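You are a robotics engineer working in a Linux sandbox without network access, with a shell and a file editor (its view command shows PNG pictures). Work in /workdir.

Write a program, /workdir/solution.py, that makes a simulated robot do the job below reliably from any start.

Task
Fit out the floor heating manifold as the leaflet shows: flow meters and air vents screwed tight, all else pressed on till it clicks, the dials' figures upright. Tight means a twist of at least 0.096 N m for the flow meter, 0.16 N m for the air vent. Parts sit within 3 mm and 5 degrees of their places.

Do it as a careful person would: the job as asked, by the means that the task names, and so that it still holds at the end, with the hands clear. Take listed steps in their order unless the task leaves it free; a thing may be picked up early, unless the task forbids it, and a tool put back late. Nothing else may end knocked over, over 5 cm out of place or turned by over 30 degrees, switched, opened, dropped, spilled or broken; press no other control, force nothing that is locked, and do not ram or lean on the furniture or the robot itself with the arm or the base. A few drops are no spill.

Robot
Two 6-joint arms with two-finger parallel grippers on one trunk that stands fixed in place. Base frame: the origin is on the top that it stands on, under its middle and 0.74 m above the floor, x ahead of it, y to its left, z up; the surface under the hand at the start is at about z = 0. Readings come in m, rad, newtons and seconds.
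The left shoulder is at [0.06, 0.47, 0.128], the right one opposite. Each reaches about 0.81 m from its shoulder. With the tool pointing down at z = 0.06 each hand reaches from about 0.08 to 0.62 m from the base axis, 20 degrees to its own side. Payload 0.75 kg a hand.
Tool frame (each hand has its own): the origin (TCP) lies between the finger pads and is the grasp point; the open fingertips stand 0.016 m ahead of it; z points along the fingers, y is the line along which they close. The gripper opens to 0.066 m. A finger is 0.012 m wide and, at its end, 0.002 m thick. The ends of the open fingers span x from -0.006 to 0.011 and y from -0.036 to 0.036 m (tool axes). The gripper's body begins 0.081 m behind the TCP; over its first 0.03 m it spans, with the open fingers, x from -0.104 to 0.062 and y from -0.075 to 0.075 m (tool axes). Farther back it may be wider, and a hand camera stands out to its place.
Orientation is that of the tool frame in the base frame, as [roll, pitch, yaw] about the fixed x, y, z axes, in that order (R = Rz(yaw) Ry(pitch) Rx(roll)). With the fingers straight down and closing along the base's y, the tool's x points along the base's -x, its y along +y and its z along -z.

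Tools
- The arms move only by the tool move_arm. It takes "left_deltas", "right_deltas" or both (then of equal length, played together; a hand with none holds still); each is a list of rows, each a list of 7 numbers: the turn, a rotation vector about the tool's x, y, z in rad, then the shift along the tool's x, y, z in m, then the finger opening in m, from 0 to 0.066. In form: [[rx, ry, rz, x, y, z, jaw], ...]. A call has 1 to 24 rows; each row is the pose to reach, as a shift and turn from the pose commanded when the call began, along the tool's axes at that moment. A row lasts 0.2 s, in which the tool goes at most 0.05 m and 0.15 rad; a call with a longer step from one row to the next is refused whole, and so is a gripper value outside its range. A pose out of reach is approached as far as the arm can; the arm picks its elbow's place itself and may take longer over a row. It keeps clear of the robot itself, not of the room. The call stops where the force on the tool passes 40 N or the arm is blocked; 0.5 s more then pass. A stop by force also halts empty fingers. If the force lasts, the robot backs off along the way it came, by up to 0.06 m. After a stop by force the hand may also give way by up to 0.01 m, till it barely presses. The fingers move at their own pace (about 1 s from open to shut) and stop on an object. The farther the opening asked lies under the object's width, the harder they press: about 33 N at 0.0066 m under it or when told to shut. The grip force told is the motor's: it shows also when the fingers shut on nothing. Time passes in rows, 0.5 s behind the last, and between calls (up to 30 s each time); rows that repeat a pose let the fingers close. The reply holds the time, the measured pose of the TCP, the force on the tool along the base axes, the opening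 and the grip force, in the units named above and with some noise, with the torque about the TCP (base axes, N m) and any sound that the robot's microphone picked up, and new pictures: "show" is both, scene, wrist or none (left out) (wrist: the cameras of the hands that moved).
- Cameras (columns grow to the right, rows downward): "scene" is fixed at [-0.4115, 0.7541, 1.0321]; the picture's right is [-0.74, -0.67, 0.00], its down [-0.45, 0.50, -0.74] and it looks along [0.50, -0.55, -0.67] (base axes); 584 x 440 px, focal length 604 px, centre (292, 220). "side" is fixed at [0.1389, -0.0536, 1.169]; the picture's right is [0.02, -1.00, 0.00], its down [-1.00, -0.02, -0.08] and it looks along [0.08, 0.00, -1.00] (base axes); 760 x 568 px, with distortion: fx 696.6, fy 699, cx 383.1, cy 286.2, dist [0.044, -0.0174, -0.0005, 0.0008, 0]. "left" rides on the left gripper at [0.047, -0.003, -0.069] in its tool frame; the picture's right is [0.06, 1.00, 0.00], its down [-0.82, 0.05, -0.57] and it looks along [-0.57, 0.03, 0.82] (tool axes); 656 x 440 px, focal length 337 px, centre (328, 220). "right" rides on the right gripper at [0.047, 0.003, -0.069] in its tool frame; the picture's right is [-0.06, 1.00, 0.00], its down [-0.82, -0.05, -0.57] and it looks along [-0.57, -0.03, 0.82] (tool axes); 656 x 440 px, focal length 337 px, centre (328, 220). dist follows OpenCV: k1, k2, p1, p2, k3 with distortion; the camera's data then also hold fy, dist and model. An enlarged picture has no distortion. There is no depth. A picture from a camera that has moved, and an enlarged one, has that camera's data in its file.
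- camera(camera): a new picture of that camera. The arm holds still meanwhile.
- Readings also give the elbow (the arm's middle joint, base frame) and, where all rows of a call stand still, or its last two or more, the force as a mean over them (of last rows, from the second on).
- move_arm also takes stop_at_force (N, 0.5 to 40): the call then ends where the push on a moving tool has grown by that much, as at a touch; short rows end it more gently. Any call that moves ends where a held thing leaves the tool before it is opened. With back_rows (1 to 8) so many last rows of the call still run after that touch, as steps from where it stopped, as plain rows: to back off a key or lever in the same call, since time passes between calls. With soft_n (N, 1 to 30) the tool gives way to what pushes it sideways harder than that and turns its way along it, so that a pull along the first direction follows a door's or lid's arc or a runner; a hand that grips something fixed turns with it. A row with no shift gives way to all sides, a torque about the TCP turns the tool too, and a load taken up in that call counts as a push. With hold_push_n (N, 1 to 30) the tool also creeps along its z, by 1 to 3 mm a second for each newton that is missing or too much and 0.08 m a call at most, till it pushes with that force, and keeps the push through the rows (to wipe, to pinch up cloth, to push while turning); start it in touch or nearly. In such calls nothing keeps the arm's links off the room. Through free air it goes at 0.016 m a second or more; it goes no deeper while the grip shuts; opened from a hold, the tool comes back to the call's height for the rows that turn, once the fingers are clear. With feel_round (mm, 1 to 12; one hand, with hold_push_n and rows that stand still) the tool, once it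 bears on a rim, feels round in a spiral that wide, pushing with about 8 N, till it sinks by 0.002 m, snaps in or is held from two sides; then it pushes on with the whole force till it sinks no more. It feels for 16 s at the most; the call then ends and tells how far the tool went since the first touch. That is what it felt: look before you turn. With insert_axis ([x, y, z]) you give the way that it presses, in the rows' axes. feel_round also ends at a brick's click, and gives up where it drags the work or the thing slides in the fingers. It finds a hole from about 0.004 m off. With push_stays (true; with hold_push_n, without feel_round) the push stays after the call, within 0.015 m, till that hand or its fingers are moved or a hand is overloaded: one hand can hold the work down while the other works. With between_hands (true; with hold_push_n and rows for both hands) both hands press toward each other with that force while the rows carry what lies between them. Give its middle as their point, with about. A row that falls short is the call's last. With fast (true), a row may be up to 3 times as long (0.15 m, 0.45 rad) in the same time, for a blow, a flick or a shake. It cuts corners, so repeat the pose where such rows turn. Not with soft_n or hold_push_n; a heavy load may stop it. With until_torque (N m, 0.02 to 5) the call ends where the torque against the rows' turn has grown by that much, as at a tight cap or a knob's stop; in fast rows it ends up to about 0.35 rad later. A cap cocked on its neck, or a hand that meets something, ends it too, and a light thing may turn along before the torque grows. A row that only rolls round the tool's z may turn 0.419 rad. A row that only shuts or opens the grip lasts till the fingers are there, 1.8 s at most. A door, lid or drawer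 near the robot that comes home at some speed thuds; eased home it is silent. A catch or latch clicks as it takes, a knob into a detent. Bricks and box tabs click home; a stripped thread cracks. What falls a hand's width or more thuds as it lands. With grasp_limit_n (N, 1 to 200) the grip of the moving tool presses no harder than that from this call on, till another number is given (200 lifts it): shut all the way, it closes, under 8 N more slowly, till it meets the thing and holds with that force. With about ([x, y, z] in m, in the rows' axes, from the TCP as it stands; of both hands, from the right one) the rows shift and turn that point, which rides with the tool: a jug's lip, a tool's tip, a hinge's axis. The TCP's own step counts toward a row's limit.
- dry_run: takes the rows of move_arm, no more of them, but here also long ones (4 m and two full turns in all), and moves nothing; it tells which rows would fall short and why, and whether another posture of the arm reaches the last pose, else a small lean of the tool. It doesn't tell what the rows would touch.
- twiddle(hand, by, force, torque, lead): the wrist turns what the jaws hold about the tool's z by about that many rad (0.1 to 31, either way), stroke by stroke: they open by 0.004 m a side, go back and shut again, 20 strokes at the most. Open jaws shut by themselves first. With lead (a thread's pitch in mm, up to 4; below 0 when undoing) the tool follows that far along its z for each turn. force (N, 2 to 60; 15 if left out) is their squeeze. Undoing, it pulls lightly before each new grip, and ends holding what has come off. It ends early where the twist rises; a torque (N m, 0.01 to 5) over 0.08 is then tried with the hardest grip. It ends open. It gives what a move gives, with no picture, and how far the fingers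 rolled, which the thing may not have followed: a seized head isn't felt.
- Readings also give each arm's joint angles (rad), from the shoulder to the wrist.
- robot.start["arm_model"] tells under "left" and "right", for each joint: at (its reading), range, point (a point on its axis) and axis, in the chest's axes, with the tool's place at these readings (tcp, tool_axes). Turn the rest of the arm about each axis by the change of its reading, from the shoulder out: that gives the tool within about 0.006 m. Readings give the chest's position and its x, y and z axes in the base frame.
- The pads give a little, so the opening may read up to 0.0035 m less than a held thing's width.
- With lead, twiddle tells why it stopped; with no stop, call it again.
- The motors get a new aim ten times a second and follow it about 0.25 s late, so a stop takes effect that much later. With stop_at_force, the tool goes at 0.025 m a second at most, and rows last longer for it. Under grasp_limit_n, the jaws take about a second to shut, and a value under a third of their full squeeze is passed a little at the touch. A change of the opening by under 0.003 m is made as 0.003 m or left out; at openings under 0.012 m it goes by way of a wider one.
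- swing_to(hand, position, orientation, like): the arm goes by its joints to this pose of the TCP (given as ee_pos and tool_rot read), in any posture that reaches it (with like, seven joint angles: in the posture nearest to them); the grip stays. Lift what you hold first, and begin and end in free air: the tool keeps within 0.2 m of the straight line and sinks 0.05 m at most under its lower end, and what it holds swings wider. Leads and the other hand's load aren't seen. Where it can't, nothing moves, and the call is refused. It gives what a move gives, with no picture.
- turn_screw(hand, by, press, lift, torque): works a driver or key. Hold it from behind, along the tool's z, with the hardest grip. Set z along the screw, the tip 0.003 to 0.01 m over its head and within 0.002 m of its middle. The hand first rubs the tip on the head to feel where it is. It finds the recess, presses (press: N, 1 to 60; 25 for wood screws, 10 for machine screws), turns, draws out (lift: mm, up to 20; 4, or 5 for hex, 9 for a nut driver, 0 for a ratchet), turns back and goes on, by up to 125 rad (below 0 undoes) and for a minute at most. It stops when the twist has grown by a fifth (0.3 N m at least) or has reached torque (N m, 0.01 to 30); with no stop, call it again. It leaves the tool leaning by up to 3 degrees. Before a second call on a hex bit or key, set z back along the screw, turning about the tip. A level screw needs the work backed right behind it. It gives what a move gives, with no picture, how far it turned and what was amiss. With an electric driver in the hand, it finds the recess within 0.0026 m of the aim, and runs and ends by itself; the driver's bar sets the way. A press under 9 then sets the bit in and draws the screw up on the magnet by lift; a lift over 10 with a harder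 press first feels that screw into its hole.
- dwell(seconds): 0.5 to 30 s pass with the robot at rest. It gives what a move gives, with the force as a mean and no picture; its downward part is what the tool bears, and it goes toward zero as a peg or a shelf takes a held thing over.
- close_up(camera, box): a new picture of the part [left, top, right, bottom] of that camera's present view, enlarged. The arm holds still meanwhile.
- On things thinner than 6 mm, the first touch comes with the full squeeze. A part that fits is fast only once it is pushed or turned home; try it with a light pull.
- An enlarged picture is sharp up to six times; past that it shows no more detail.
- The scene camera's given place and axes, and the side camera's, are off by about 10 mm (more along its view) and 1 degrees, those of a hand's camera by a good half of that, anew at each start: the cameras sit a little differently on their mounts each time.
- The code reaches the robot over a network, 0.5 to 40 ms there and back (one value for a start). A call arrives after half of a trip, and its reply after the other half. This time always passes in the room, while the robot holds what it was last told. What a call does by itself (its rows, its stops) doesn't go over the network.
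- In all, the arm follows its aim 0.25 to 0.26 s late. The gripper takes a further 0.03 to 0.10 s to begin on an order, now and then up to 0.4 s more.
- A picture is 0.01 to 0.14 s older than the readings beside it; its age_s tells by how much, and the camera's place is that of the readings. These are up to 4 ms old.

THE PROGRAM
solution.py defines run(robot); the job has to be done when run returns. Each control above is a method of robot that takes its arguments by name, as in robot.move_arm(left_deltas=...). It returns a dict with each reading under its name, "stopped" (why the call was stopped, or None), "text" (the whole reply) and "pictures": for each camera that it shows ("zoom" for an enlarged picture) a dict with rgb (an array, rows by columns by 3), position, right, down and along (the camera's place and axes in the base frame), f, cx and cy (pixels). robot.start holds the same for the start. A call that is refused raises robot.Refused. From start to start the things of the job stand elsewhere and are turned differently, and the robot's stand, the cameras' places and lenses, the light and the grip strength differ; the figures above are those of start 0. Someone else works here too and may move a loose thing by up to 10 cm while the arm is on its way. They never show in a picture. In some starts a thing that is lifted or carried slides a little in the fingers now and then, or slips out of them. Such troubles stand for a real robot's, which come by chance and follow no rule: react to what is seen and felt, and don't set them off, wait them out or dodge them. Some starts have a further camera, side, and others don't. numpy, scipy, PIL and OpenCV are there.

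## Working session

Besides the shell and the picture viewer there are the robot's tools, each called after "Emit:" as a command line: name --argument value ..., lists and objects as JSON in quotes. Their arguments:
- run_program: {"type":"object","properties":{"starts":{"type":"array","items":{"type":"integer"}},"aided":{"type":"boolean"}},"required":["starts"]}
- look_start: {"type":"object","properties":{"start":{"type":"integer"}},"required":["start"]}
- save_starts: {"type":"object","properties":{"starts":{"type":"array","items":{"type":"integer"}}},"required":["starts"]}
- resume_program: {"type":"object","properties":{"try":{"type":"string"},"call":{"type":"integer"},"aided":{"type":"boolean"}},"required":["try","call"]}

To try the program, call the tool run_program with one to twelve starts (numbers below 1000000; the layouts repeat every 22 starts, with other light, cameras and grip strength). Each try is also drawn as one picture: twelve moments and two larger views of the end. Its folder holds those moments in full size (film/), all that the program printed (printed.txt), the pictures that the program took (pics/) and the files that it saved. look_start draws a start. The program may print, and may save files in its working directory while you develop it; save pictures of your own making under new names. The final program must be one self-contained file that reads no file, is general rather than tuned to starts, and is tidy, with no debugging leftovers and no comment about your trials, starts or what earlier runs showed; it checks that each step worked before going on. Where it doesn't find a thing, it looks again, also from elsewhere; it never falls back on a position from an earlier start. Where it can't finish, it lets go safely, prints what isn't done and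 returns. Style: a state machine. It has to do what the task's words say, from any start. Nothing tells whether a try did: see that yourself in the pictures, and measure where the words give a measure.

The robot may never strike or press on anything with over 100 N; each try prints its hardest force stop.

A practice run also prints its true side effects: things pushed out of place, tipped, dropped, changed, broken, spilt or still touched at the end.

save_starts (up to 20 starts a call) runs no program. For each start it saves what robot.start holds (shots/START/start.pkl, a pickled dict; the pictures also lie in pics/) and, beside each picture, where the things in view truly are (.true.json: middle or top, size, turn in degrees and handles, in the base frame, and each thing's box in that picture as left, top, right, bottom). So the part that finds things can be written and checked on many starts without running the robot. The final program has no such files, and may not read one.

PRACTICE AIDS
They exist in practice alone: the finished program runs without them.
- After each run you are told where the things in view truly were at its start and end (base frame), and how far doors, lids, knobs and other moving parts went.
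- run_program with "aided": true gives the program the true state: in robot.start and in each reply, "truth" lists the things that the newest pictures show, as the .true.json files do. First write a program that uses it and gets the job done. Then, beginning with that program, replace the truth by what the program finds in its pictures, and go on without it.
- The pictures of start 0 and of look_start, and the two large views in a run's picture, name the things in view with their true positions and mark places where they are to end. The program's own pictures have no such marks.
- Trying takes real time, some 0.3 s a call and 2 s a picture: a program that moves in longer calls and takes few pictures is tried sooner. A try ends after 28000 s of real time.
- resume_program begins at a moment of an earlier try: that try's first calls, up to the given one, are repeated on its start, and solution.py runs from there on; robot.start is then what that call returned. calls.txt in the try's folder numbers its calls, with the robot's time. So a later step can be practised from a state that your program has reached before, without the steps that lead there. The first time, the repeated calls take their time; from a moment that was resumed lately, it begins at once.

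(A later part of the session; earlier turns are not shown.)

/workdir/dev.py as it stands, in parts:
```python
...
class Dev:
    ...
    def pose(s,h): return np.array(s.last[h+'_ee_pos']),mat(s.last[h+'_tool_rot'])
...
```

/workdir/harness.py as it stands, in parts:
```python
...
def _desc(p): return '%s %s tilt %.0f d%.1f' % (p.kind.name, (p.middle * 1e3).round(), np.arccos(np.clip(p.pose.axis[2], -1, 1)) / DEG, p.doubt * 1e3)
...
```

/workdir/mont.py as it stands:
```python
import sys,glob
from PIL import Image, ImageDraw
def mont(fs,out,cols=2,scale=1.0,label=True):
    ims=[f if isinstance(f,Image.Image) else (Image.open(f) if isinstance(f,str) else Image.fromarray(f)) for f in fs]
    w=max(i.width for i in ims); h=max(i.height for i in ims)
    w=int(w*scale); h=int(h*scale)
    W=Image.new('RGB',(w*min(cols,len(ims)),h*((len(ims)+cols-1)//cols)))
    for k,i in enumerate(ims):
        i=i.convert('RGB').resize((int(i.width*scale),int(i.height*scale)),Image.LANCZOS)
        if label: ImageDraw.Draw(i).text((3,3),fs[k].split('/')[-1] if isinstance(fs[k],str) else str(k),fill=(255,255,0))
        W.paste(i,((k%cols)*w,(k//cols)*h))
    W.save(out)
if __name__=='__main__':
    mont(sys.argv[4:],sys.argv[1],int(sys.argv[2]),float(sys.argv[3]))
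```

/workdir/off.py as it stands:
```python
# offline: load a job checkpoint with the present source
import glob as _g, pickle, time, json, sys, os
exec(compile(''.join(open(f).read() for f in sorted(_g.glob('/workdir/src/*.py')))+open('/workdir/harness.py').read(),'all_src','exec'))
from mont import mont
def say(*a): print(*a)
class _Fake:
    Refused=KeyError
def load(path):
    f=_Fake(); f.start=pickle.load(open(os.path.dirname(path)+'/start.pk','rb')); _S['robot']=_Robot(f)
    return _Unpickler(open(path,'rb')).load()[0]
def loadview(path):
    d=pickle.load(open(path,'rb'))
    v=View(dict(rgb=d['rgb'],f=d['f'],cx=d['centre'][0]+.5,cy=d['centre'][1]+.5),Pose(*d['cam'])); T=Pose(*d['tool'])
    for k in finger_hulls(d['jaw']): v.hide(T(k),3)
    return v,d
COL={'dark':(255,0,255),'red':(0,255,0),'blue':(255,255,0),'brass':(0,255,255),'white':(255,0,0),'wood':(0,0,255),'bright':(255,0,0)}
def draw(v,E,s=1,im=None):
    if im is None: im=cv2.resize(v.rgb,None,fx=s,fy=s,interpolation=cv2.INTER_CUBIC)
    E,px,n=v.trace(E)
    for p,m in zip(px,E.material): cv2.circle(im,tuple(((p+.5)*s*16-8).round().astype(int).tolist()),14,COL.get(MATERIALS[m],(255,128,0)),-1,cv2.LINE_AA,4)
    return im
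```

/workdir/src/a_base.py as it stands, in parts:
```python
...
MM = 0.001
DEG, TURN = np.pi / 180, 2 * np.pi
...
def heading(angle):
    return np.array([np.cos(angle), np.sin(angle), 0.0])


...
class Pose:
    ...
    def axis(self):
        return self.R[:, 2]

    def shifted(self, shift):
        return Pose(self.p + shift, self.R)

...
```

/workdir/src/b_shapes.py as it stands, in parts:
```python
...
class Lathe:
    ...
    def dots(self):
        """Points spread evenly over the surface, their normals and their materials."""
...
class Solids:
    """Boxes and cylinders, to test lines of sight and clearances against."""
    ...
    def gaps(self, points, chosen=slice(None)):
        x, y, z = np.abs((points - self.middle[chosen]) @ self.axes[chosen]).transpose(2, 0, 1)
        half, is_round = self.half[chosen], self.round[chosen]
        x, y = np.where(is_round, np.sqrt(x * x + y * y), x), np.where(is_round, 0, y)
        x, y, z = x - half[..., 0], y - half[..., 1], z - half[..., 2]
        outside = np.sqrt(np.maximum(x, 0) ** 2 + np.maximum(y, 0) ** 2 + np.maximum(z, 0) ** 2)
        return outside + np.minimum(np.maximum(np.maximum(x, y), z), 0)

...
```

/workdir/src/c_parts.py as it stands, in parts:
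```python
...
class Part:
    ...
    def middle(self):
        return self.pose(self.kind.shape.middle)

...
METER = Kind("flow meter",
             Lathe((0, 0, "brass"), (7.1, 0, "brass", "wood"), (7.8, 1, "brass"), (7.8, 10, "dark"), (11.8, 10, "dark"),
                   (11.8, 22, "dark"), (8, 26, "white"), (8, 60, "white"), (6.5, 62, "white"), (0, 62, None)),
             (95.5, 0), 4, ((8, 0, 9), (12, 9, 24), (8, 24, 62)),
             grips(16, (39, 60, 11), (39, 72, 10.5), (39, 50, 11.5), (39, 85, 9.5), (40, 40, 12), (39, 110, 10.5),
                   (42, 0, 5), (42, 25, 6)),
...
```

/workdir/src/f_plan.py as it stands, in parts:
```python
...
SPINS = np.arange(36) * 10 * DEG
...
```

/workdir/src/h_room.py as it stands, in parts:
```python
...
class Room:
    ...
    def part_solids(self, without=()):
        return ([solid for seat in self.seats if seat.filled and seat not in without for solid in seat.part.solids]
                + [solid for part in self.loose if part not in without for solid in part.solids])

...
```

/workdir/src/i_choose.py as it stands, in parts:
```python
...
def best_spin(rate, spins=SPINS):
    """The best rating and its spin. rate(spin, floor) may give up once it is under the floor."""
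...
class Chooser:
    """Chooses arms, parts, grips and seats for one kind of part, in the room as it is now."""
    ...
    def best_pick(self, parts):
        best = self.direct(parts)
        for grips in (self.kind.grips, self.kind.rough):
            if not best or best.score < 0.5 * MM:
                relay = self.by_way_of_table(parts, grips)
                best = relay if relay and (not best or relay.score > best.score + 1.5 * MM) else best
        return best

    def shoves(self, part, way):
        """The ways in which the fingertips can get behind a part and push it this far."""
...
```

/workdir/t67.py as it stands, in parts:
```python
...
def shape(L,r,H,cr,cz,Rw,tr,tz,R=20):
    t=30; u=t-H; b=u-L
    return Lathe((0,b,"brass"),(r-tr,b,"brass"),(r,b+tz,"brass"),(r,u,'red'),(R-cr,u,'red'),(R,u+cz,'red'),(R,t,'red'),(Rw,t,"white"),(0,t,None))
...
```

View /workdir/v/a.png

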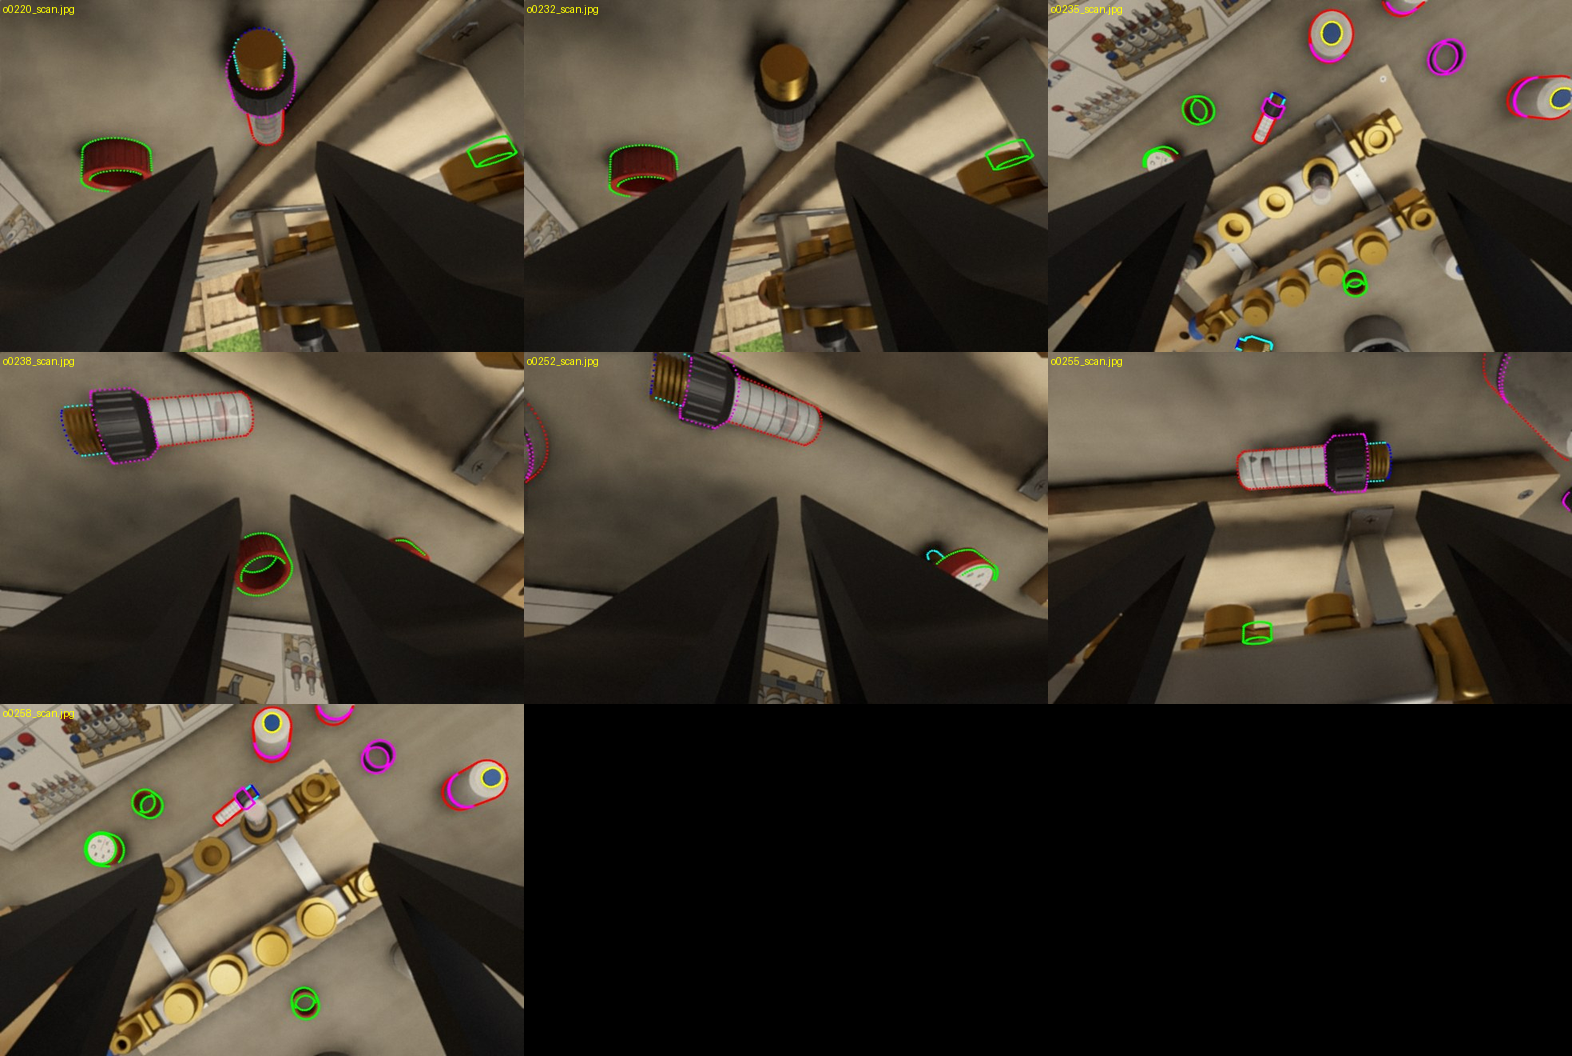

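```bash
cd /workdir && cat > t87.py <<'EOF'
exec(open('off.py').read())
d='runs/036_start104/'
f=open(d+'moves.pk','rb')
try:
    while 1:
        m=pickle.load(f)
        if 222<m[0]<231: print(m[0],m[1],'jaw %.1f'%(m[7]*1e3),m[5])
except EOFError: pass
job=load(d+'j0352.pk'); room=job.room
for p in room.loose: print(_desc(p))
part=[p for p in room.loose if p.kind is METER and abs(p.middle[0]-.104)<.01][0]; print(part.pose.axis*100, part.middle*1e3)
C=Chooser(room,METER,job.spoilt)
others = Solids(room.fixtures + room.part_solids([part])); skin=part.pose(part.kind.shape.dots[0][::3]); print('gap',others.gaps(skin).min()*1e3)
for b in SPINS[::3]:
    way=.04*heading(b); swept=np.concatenate([skin + share * way for share in np.linspace(0, 1, 12)])
    pk=next(C.shoves(part,way),None); print(round(b/DEG),'%.1f'%(others.gaps(swept).min()*1e3),pk and (pk.arm.hand,pk.score*1e3))
BEARABLE=-12*MM
for arm in room.arms:
  for g in METER.grips+METER.rough:
    s,sp=best_spin(functools.partial(C.rate_pick,arm,part,g))
    if sp is not None: print(arm.hand,'lean %.0f w%.0f'%(np.arctan2(-g.pose.axis[0],-g.pose.axis[2])/DEG,g.width*1e3),g.pose.p*1e3,'%.1f'%(s*1e3),round(sp/DEG))
EOF
python3 t87.py
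```

```text
224 GRASP jaw 24.0 [-5.  -4.3  0.8]
225 GRASP jaw 24.0 [-5.3 -3.   0.8]
226 GRASP jaw 24.0 [ 7.3  2.9 -1.4]
227 GRASP jaw 24.0 [0.  0.  1.4]
228 GRASP jaw 21.2 [-0.5 -1.   4.9]
229 RECOVER jaw 29.2 [-0.4 -1.4  2.3]
230 RECOVER jaw 29.2 [ 0.   0.  -2.3]
valve actuator [ -32. -322.   26.] tilt 0 d5.0
valve actuator [ 152. -155.   26.] tilt 0 d6.9
locking collar [-150.  -11.    8.] tilt 0 d7.1
red dial [145.  93.  18.] tilt 0 d7.7
adapter ring [ 134. -337.    6.] tilt 0 d9.5
adapter ring [  62. -256.    6.] tilt 0 d8.1
air vent [-170.  189.   15.] tilt 90 d6.1
valve actuator [ 148. -247.   26.] tilt 0 d5.3
locking collar [ 251. -304.    8.] tilt 0 d8.3
locking collar [173.  23.   8.] tilt 0 d1.5
flow meter [107. -71.  11.] tilt 96 d0.7
locking collar [  -2. -519.    8.] tilt 0 d11.6
adapter ring [ 226. -406.    6.] tilt 0 d7.0
air vent [145. 414.  15.] tilt 90 d5.5
[-7.9 99.2 -9.6] [107.  -71.2  10.9]
gap 1.1823227837171184
0 1.2 None
30 1.2 None
60 1.2 None
90 1.2 ('right', np.float64(1.7730021133410296))
120 -13.7 None
150 -16.5 None
180 -16.5 None
210 -16.5 None
240 -13.7 ('right', np.float64(0.056229906078480996))
270 1.2 ('right', np.float64(3.5043793541284476))
300 1.2 None
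330 1.2 None
left lean -60 w16 [-8.5  0.  46.2] -8.2 0
left lean 60 w16 [10.5  0.  42.8] -7.9 180
left lean -72 w16 [-9.4  0.  44.1] -7.3 0
left lean 72 w16 [10.6  0.  40.3] -7.2 180
left lean -50 w16 [-7.5  0.  47.9] -8.8 10
left lean 50 w16 [10.1  0.  44.9] -8.9 190
left lean -40 w16 [-6.2  0.  50.5] -9.3 10
left lean 40 w16 [ 9.2  0.  47.9] -9.5 190
left lean -50 w16 [-7.9  0.  45.2] -8.2 10
left lean 50 w16 [10.5  0.  42.2] -8.6 190
left lean -70 w16 [-10.6   0.   58. ] -7.4 0
left lean 70 w16 [12.   0.  54.2] -7.6 180
left lean -50 w16 [-7.9  0.  61.2] -9.8 10
left lean 50 w16 [10.5  0.  58.2] -9.9 190
left lean -70 w16 [-10.6   2.5  42. ] -7.7 0
left lean -50 w16 [-7.9  2.5 45.2] -9.7 10
left lean 50 w16 [10.5  2.5 42.2] -7.2 180
left lean -70 w16 [-10.6   2.5  58. ] -8.9 0
left lean -50 w16 [-7.9  2.5 61.2] -11.0 10
left lean 50 w16 [10.5  2.5 58.2] -8.5 180
left lean 70 w16 [12.  -2.5 38.2] -7.6 180
left lean 50 w16 [10.5 -2.5 42.2] -9.7 190
left lean 70 w16 [12.  -2.5 54.2] -8.7 180
left lean -50 w16 [-7.9 -2.5 61.2] -8.7 0
left lean 50 w16 [10.5 -2.5 58.2] -11.0 190
right lean -72 w16 [-9.4  0.  44.1] -8.2 0
right lean 72 w16 [10.6  0.  40.3] -7.5 180
right lean -85 w16 [-9.3  0.  41.8] -10.2 10
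right lean 85 w16 [ 9.6  0.  37.8] -10.4 190
right lean -110 w16 [-10.6   0.   37.3] -7.6 20
right lean 110 w16 [ 9.2  0.  33.5] -7.4 200
right lean -90 w16 [-12.   0.  38.] -8.5 20
right lean 90 w16 [12.  0. 34.] -7.7 200
right lean -110 w16 [-12.    0.   33.8] -6.5 20
right lean 110 w16 [10.6  0.  30. ] -6.6 200
right lean -90 w16 [-12.   0.  54.] -11.3 10
right lean 90 w16 [12.  0. 50.] -6.4 180
right lean -110 w16 [-12.    0.   49.8] -7.7 20
right lean 110 w16 [10.6  0.  46. ] -7.9 200
right lean -130 w16 [-10.5   0.   45.8] -6.7 0
right lean 130 w16 [ 7.9  0.  42.8] -6.8 180
right lean -90 w16 [-12.    2.5  38. ] -6.7 0
right lean 90 w16 [12.   2.5 34. ] -6.0 200
right lean -70 w16 [-10.6   2.5  42. ] -10.1 0
right lean -110 w16 [-12.    2.5  33.8] -6.6 0
right lean 110 w16 [10.6  2.5 30. ] -4.3 200
right lean -130 w16 [-10.5   2.5  29.8] -7.9 0
right lean 130 w16 [ 7.9  2.5 26.8] -10.4 200
right lean -90 w16 [-12.    2.5  54. ] -8.3 0
right lean 90 w16 [12.   2.5 50. ] -12.0 180
right lean -110 w16 [-12.    2.5  49.8] -7.9 0
right lean 110 w16 [10.6  2.5 46. ] -9.9 200
right lean -130 w16 [-10.5   2.5  45.8] -9.2 0
right lean 130 w16 [ 7.9  2.5 42.8] -12.0 170
right lean -90 w16 [-12.   -2.5  38. ] -7.0 20
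right lean 90 w16 [12.  -2.5 34. ] -7.2 180
right lean 70 w16 [12.  -2.5 38.2] -9.2 180
right lean -110 w16 [-12.   -2.5  33.8] -4.3 20
right lean 110 w16 [10.6 -2.5 30. ] -6.9 180
right lean -130 w16 [-10.5  -2.5  29.8] -11.0 350
right lean 130 w16 [ 7.9 -2.5 26.8] -7.7 180
right lean -90 w16 [-12.   -2.5  54. ] -11.7 0
right lean 90 w16 [12.  -2.5 50. ] -8.7 180
right lean -110 w16 [-12.   -2.5  49.8] -10.4 20
right lean 110 w16 [10.6 -2.5 46. ] -8.1 180
right lean 130 w16 [ 7.9 -2.5 42.8] -9.3 180
right lean -0 w62 [ 2. 11. 31.] -6.6 110
right lean -0 w62 [ 2. 13. 31.] -6.2 100
right lean -0 w62 [  2. -11.  31.] -6.7 280
right lean -0 w62 [  2. -13.  31.] -8.4 290
```

```bash
cd /workdir && cat > t88.py <<'EOF'
exec(open('off.py').read())
d='runs/036_start104/'
job=load(d+'j0352.pk'); room=job.room
part=[p for p in room.loose if p.kind is METER and abs(p.middle[0]-.104)<.01][0]
C=Chooser(room,METER,job.spoilt); A=Chooser(room,METER,gone=part)
others = Solids(room.fixtures + room.part_solids([part])); skin=part.pose(part.kind.shape.dots[0][::3])
for b in (90,270):
  for dist in (.04,.07,.1,.13,.17,.21,.25):
    way=dist*heading(b*DEG); swept=np.concatenate([skin + share * way for share in np.linspace(0, 1, 12)])
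    pk=next(C.shoves(part,way),None); on=A.best_pick([dataclasses.replace(part,pose=part.pose.shifted(way))])
    print(b,dist,'%.1f'%(others.gaps(swept).min()*1e3),pk and (pk.arm.hand,round(pk.score*1e3,1)),on and (on.arm.hand,on.relay,round(on.score*1e3,1)))
EOF
python3 t88.py; grep -v "   turn \|look [lr]" runs/036_start105/dev.txt | cut -c1-200 | awk -F'#' '{split($2,a," "); if (a[1]>=1060 && a[1]<=1175) print}'
```

```text
90 0.04 1.2 ('right', np.float64(1.8)) None
90 0.07 1.2 ('right', np.float64(0.9)) None
90 0.1 1.2 ('right', np.float64(0.9)) ('left', True, np.float64(-0.6))
90 0.13 1.2 ('right', np.float64(0.4)) None
90 0.17 1.2 None ('left', True, np.float64(-2.4))
90 0.21 1.2 None ('left', True, np.float64(-1.8))
90 0.25 1.2 None ('left', True, np.float64(4.8))
270 0.04 1.2 ('right', np.float64(3.5)) ('right', True, np.float64(-3.0))
270 0.07 1.2 ('right', np.float64(3.5)) ('right', True, np.float64(0.2))
270 0.1 1.2 None ('right', True, np.float64(0.6))
270 0.13 1.2 None ('right', True, np.float64(-1.0))
270 0.17 1.2 None ('right', True, np.float64(4.8))
270 0.21 1.2 None ('right', True, np.float64(2.8))
270 0.25 -2.5 None ('right', False, np.float64(1.4))
1402 #1061       line z 19.9 [ 1.9 -0.1  1.2] F [-0.1 -0.8  2.3]
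1405 #1065     held True 0.98/1.00/1.00 132 slid [-0.2 -0.8  7.1  0.1  0.  -0.2] mid [ 2.6 -0.  14.2] lean 15.7 0.1 jaw 34.7
1405 #1065 CARRY 
1412 #1069     held True 0.81/0.80/0.81 131 slid [-0.2 -0.1 -7.2 -0.  -0.  -0. ] mid [ 2.6 -0.1 14.2] lean 15.8 0.1 jaw 34.7
1412 #1069 INSERT adapter ring 1
1417 #1074     held True 0.74/0.74/0.74 130 slid [-0.1  0.3  0.  -0.  -0.  -0.1] mid [ 2.5 -0.1 14.2] lean 15.7 0.2 jaw 34.7
1426 #1081       sink off [0. 0.] rim +0.0 depth 7.3 at [0.4 0.6] F [1.6 5.3 2. ]
1426 #1081 PRESS 
1428 #1082       press 18 z 101.1 [-0.2  0.1 -0.  -0.3 -0.8 -2.2] F [-0.6 -1.8  4.5]
1430 #1083       press 30 z 99.0 [-0.   0.  -0.  -0.1  0.1 -0.1] F [ 1.4  5.4 17.8]
1432 #1084       press 42 z 98.9 [ 0.1 -0.  -0.  -0.3 -0.2 -0.2] F [ 0.7  1.5 20.9]
1434 #1085       press 54 z 98.7 [-0.  -0.1  0.2 -0.3 -0.1 -1.1] F [ 1.8  6.7 27. ]
1435 #1086       press 64 z 97.6 [-0.4 -0.1  0.4 -0.3 -1.1 -3.3] F [ 3.9 10.  37.5]
1436 #1087       ! move_arm ['stopped in row 2 (right hand): the force on the tool passed its limit at 40 N (the readings are from after the stop); the commanded pose is now the measured one']
1436 #1087 !! Could not press the part till it clicks: stopped: stopped in row 2 (right hand): the force on the tool passed its limit at 40 N (the readings are from after the stop); the commanded pose
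1436 #1087 RECOVER 
1439 #1090     held True 0.41/0.91/0.92 130 slid [0.2 0.1 0.  0.  0.  0.2] mid [ 5.  -0.1 10.5] lean 16.3 0.6 jaw 34.3
1439 #1090 CARRY 
1451 #1095     held True 0.77/0.79/0.79 131 slid [ 0.9  0.4  7.2 -0.   0.1  0.1] mid [ 5.  -0.1 10.5] lean 16.1 0.8 jaw 34.3
1451 #1095 INSERT adapter ring 1
1456 #1100     held True 0.76/0.80/0.80 131 slid [ 1.   0.  -7.2  0.   0.1  0.2] mid [ 5.  -0.1 10.5] lean 16.0 0.8 jaw 34.3
1465 #1107       sink off [0. 0.] rim +0.0 depth 6.4 at [0.4 0.4] F [ 0.8 -0.3  1.3]
1465 #1107 PRESS 
1467 #1108       press 18 z 102.0 [ 0.   0.1  0.  -0.5 -0.3 -2.4] F [0.9 0.4 7.3]
1469 #1109       press 30 z 99.6 [ 0.2  0.1  0.  -0.1 -0.1 -0.4] F [ 0.   1.3 15.4]
1470 #1110       press 42 z 99.2 [ 0.2  0.2  0.  -0.2  0.1 -0.3] F [ 2.7  7.6 25.2]
1472 #1111       press 54 z 98.9 [0.4 0.1 0.  0.1 0.1 0.1] F [ 1.6  4.6 28.7]
1474 #1112       ! move_arm ['stopped in row 6 (right hand): the force on the tool passed its limit at 41 N (the readings are from after the stop); the commanded pose is now the measured one']
1474 #1112 !! Could not press the part till it clicks: stopped: stopped in row 6 (right hand): the force on the tool passed its limit at 41 N (the readings are from after the stop); the commanded pose
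1474 #1112 RECOVER 
1476 #1115     held True 0.82/0.82/0.83 131 slid [-0.   0.3 -7.3 -0.  -0.  -0. ] mid [ 5.  -0.1 10.4] lean 16.4 0.8 jaw 34.3
1476 #1115 CARRY 
1488 #1120     held True 0.82/0.82/0.83 130 slid [ 0.2  0.5  0.  -0.   0.   0.1] mid [ 5.  -0.1 10.4] lean 16.3 0.9 jaw 34.3
1488 #1120 INSERT adapter ring 1
1494 #1126     held True 0.76/0.77/0.79 132 slid [ 0.5 -0.3 -7.2  0.   0.1  0.1] mid [ 5.  -0.1 10.4] lean 16.1 0.6 jaw 34.3
1503 #1132       sink off [0. 0.] rim +0.0 depth 3.2 at [-0.3  0.4] F [-0.4  0.1  0.5]
1504 #1133       press 16 z 105.2 [-0.2  0.1  0.2  0.2 -0.7 -5.6] F [0.3 0.5 0.4]
1504 #1133 PRESS 
1505 #1134       press 18 z 99.6 [ 0.1 -0.1  0.3 -0.  -0.1 -0.4] F [1.1 0.8 9.8]
1507 #1135       press 30 z 99.3 [ 0.3 -0.2  0.3  0.1 -0.1  0. ] F [ 2.5  5.2 17.7]
1509 #1136       press 42 z 99.4 [ 0.3  0.   0.3 -0.2  0.  -0.2] F [ 2.2  6.3 24.5]
1510 #1137       press 54 z 99.2 [ 0.3  0.   0.3  0.  -0.  -0.1] F [ 2.   5.3 28.3]
1512 #1138       ! move_arm ['stopped in row 6 (right hand): the force on the tool passed its limit at 41 N (the readings are from after the stop); the commanded pose is now the measured one']
1512 #1138 !! Could not press the part till it clicks: stopped: stopped in row 6 (right hand): the force on the tool passed its limit at 41 N (the readings are from after the stop); the commanded pose
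1512 #1138 RECOVER 
1514 #1141     held True 0.88/0.87/0.87 131 slid [-0.2  0.2 -0.  -0.  -0.   0.1] mid [ 5.1 -0.1 10.3] lean 16.4 0.7 jaw 34.3
1514 #1141 SET_DOWN 
1522 #1146     held True 0.98/0.98/0.98 132 slid [ 0.3 -0.  -7.2  0.   0.   0. ] mid [ 5.1 -0.1 10.3] lean 16.5 0.7 jaw 34.3
1525 #1148       line z 18.9 [ 1.2 -0.1 -2.3] F [0.  1.1 1.5]
1529 #1153     scan missing [0, 0, 0, 0, 2, 0, 0] interest 475 + ['adapter ring [-184.  -25.    6.] tilt 0 d0.8'] - ['adapter ring [ 197. -403.    6.] tilt 0 d0.9']
1529 #1153 PLAN 
1529 #1153   pick ('left', 'adapter ring [-184.  -25.    6.] tilt 0 d0.8', 'lean -15 w36 ', 'spin 190', 'score 5.7')
1529 #1153 APPROACH 
1538 #1157     scan missing [0, 0, 0, 0, 2, 0, 0] interest 475 + [] - []
1538 #1157 GRASP 
1544 #1162       line z 21.0 [-0.3 -0.9 -2.8] F [-0.9  3.5  0.8]
1547 #1166     held True 0.98/0.98/0.99 109 slid [-0.3  0.8  5.4 -0.2 -0.3 -0.3] mid [ 2.8  0.1 13. ] lean -13.7 -0.1 jaw 34.3
1547 #1166 CARRY 
1551 #1169     held True 0.94/0.93/0.94 109 slid [-0.5  0.1  5.4  0.1 -0.2 -0.3] mid [ 2.8  0.1 13. ] lean -13.4 -0.2 jaw 34.3
1551 #1169 INSERT adapter ring 1
1554 #1173     held True 0.92/0.92/0.92 110 slid [-0.2 -0.4  0.   0.1 -0.2 -0.2] mid [ 2.8  0.1 13. ] lean -13.4 -0.2 jaw 34.3
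```

```bash
cd /workdir && grep -v "look [lr]" runs/036_start107/dev.txt | cut -c1-260 | awk -F'#' '{split($2,a," "); if (a[1]>=296 && a[1]<=345) print}'; grep -n "INSERT" runs/036_start105/dev.txt | awk '{$1="";$2=""; print}' | uniq -c | awk '$1>1'
```

```text
433 #301       turn 90 twist -0.02 z 151.9 jaw 14.6 F [-3.8 -5.7  4.2] T [15. 13.  6.]
435 #302       turn 50 twist 0.03 z 151.5 jaw 14.6 F [-5.6 -6.8  4.8] T [8. 7. 5.]
445 #309       turn 50 twist -0.01 z 152.1 jaw 14.2 F [2.8 2.6 3.6] T [ 5. 14.  5.]
447 #310       turn 50 twist -0.01 z 151.9 jaw 14.2 F [-4.5 -6.1  3.9] T [19. -4.  6.]
449 #311       turn 40 twist 0.04 z 151.8 jaw 14.2 F [-2.7 -4.8  3.6] T [10.  1.  8.]
460 #318       turn 50 twist -0.00 z 150.5 jaw 14.6 F [4.  4.4 5. ] T [-11.  24.   7.]
462 #319       turn 50 twist -0.00 z 150.4 jaw 14.6 F [-2.9 -4.   4.4] T [12.  7.  5.]
464 #320       turn 40 twist 0.05 z 150.3 jaw 14.6 F [-3.7 -5.1  4.8] T [10.  3.  9.]
469 #323       ! move_arm ['stopped in row 9 (right hand): the arm was blocked (hand on something outside); the commanded pose is now the measured one']
469 #323 !! Could not screw the part tight: stopped: stopped in row 9 (right hand): the arm was blocked (hand on something outside); the commanded pose is now the measured one.
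469 #323 RECOVER 
471 #325       ! move_arm ['stopped in row 5 (right hand): the force on the tool passed its limit at 46 N (the readings are from after the stop); the commanded pose is now the measured one']
471 #325 CHECK 
472 #327     seated flow meter 1 True 0.83 103 [-0.2  0.1  0.  -0.1 -0.1  1.2]
472 #327 PLAN 
472 #327 SCREW flow meter 1
472 #327     strokes left lean -32 angle 90
472 #327     strokes right lean -22 angle 140
474 #329       ! move_arm ['stopped in row 3 (right hand): the force on the tool passed its limit at 44 N (the readings are from after the stop); the commanded pose is now the measured one']
474 #329 !! Could not screw the part tight: stopped: stopped in row 3 (right hand): the force on the tool passed its limit at 44 N (the readings are from after the stop); the commanded pose is now the measured one.
474 #329 RECOVER 
476 #331 CHECK 
477 #333     seated flow meter 1 True 0.91 133 [-0.1  0.5  0.   0.   0.4  0.4]
477 #333 PLAN 
477 #333 SCREW flow meter 1
477 #333     strokes left lean -32 angle 90
477 #333     strokes right lean -22 angle 140
489 #342       turn 50 twist 0.08 z 149.9 jaw 14.2 F [6.3 5.7 2.2] T [-3. 27. 18.]
491 #343       turn 50 twist 0.25 z 150.0 jaw 14.2 F [-3.5 -6.   0.4] T [20.  0. 34.]
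492 #344       turn 20 twist 0.09 z 149.9 jaw 14.4 F [-3.6 -6.   1. ] T [35.  5. 24.]
493 #345       turn 20 twist 0.22 z 149.7 jaw 14.6 F [-3.9 -6.4  0. ] T [27.  3. 34.]
      2   INSERT locking collar 1
      4   INSERT adapter ring 1
      4   INSERT valve actuator 1
```

```bash
cd /workdir && ls && wc -l src/*.py && cat mk.py && cat ed.py
```

```text
__pycache__
a1.txt
a2.txt
ba0.py
cal.pkl
cal2.pkl
cam.py
colours.pkl
dev.py
dials.pk
e1.py
e2.py
e3.py
ed.py
g.json
geo0.py
h_cap.py
h_feel.py
h_fric.py
h_gap.py
h_lash.py
h_order.py
h_over.py
h_survey.py
h_twist.py
h_x.py
harness.py
kin.py
leaflets.pkl
lg.sh
lib.py
mk.py
mont.py
mounts.pkl
o1.txt
o2.txt
off.py
pics
plot.py
rows11.pk
rows2.pk
runs
shots
sm.sh
solution.py
src
src_bak1
src_bak2
src_bak3
src_bak4
src_bak5
start0
t1.py
t10.py
t11.py
t12.py
t13.py
t14.py
t15.py
t16.py
t17.py
t18.py
t19.py
t2.py
t20.py
t21.py
t22.py
t23.py
t24.py
t25.py
t26.py
t27.py
t28.py
t29.py
t3.py
t30.py
t31.py
t32.py
t33.py
t34.py
t35.py
t36.py
t37.py
t38.py
t39.py
t4.py
t40.py
t41.py
t42.py
t43.py
t44.py
t45.py
t46.py
t47.py
t48.py
t49.py
t5.py
t50.py
t51.py
t52.py
t53.py
t54.py
t55.py
t56.py
t57.py
t58.py
t59.py
t6.py
t60.py
t61.py
t62.py
t63.py
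t64.py
t65.py
t66.py
t67.py
t68.py
t69.py
t7.py
t70.py
t71.py
t72.py
t73.py
t74.py
t75.py
t76.py
t77.py
t78.py
t79.py
t8.py
t80.py
t81.py
t82.py
t83.py
t84.py
t85.py
t86.py
t87.py
t88.py
t9.py
tm.py
truth1.pkl
v
views.pkl
worlds.py
x.py
zooms.pkl
   109 src/a_base.py
   227 src/b_shapes.py
    94 src/c_bench.py
   144 src/c_parts.py
   168 src/d_view.py
   258 src/d_xfind.py
   181 src/e_hand.py
   214 src/f_plan.py
   172 src/g_arm.py
   264 src/h_room.py
   190 src/i_choose.py
   445 src/j_job.py
  2466 total
# usage: mk.py [final] | [hook.py ...] [resume=path]
import sys,glob
s=''.join(open(f).read() for f in sorted(glob.glob('/workdir/src/*.py')))
if 'final' not in sys.argv:
    s+=open('/workdir/harness.py').read().replace("print(f\"Could","say(f\"Could")
    s=s.replace('print(f"Could not','say(f"!! Could not')
    for a in sys.argv[1:]:
        s+='\n_RESUME=%r\n'%('/workdir/'+a[7:]) if a.startswith('resume=') else '\n'+open(a).read()
compile(s,'solution','exec'); open('/workdir/solution.py','w').write(s)
def sub(f,a,b,n=1):
    f='/workdir/src/'+f if not f.startswith('/') else f
    s=open(f).read(); assert a in s,(f,a); open(f,'w').write(s.replace(a,b,n))
def between(f,a,b,new):
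    f='/workdir/src/'+f if not f.startswith('/') else f
    s=open(f).read(); i=s.index(a); j=s.index(b,i+1) if b else len(s); open(f,'w').write(s[:i]+new+s[j:])
```

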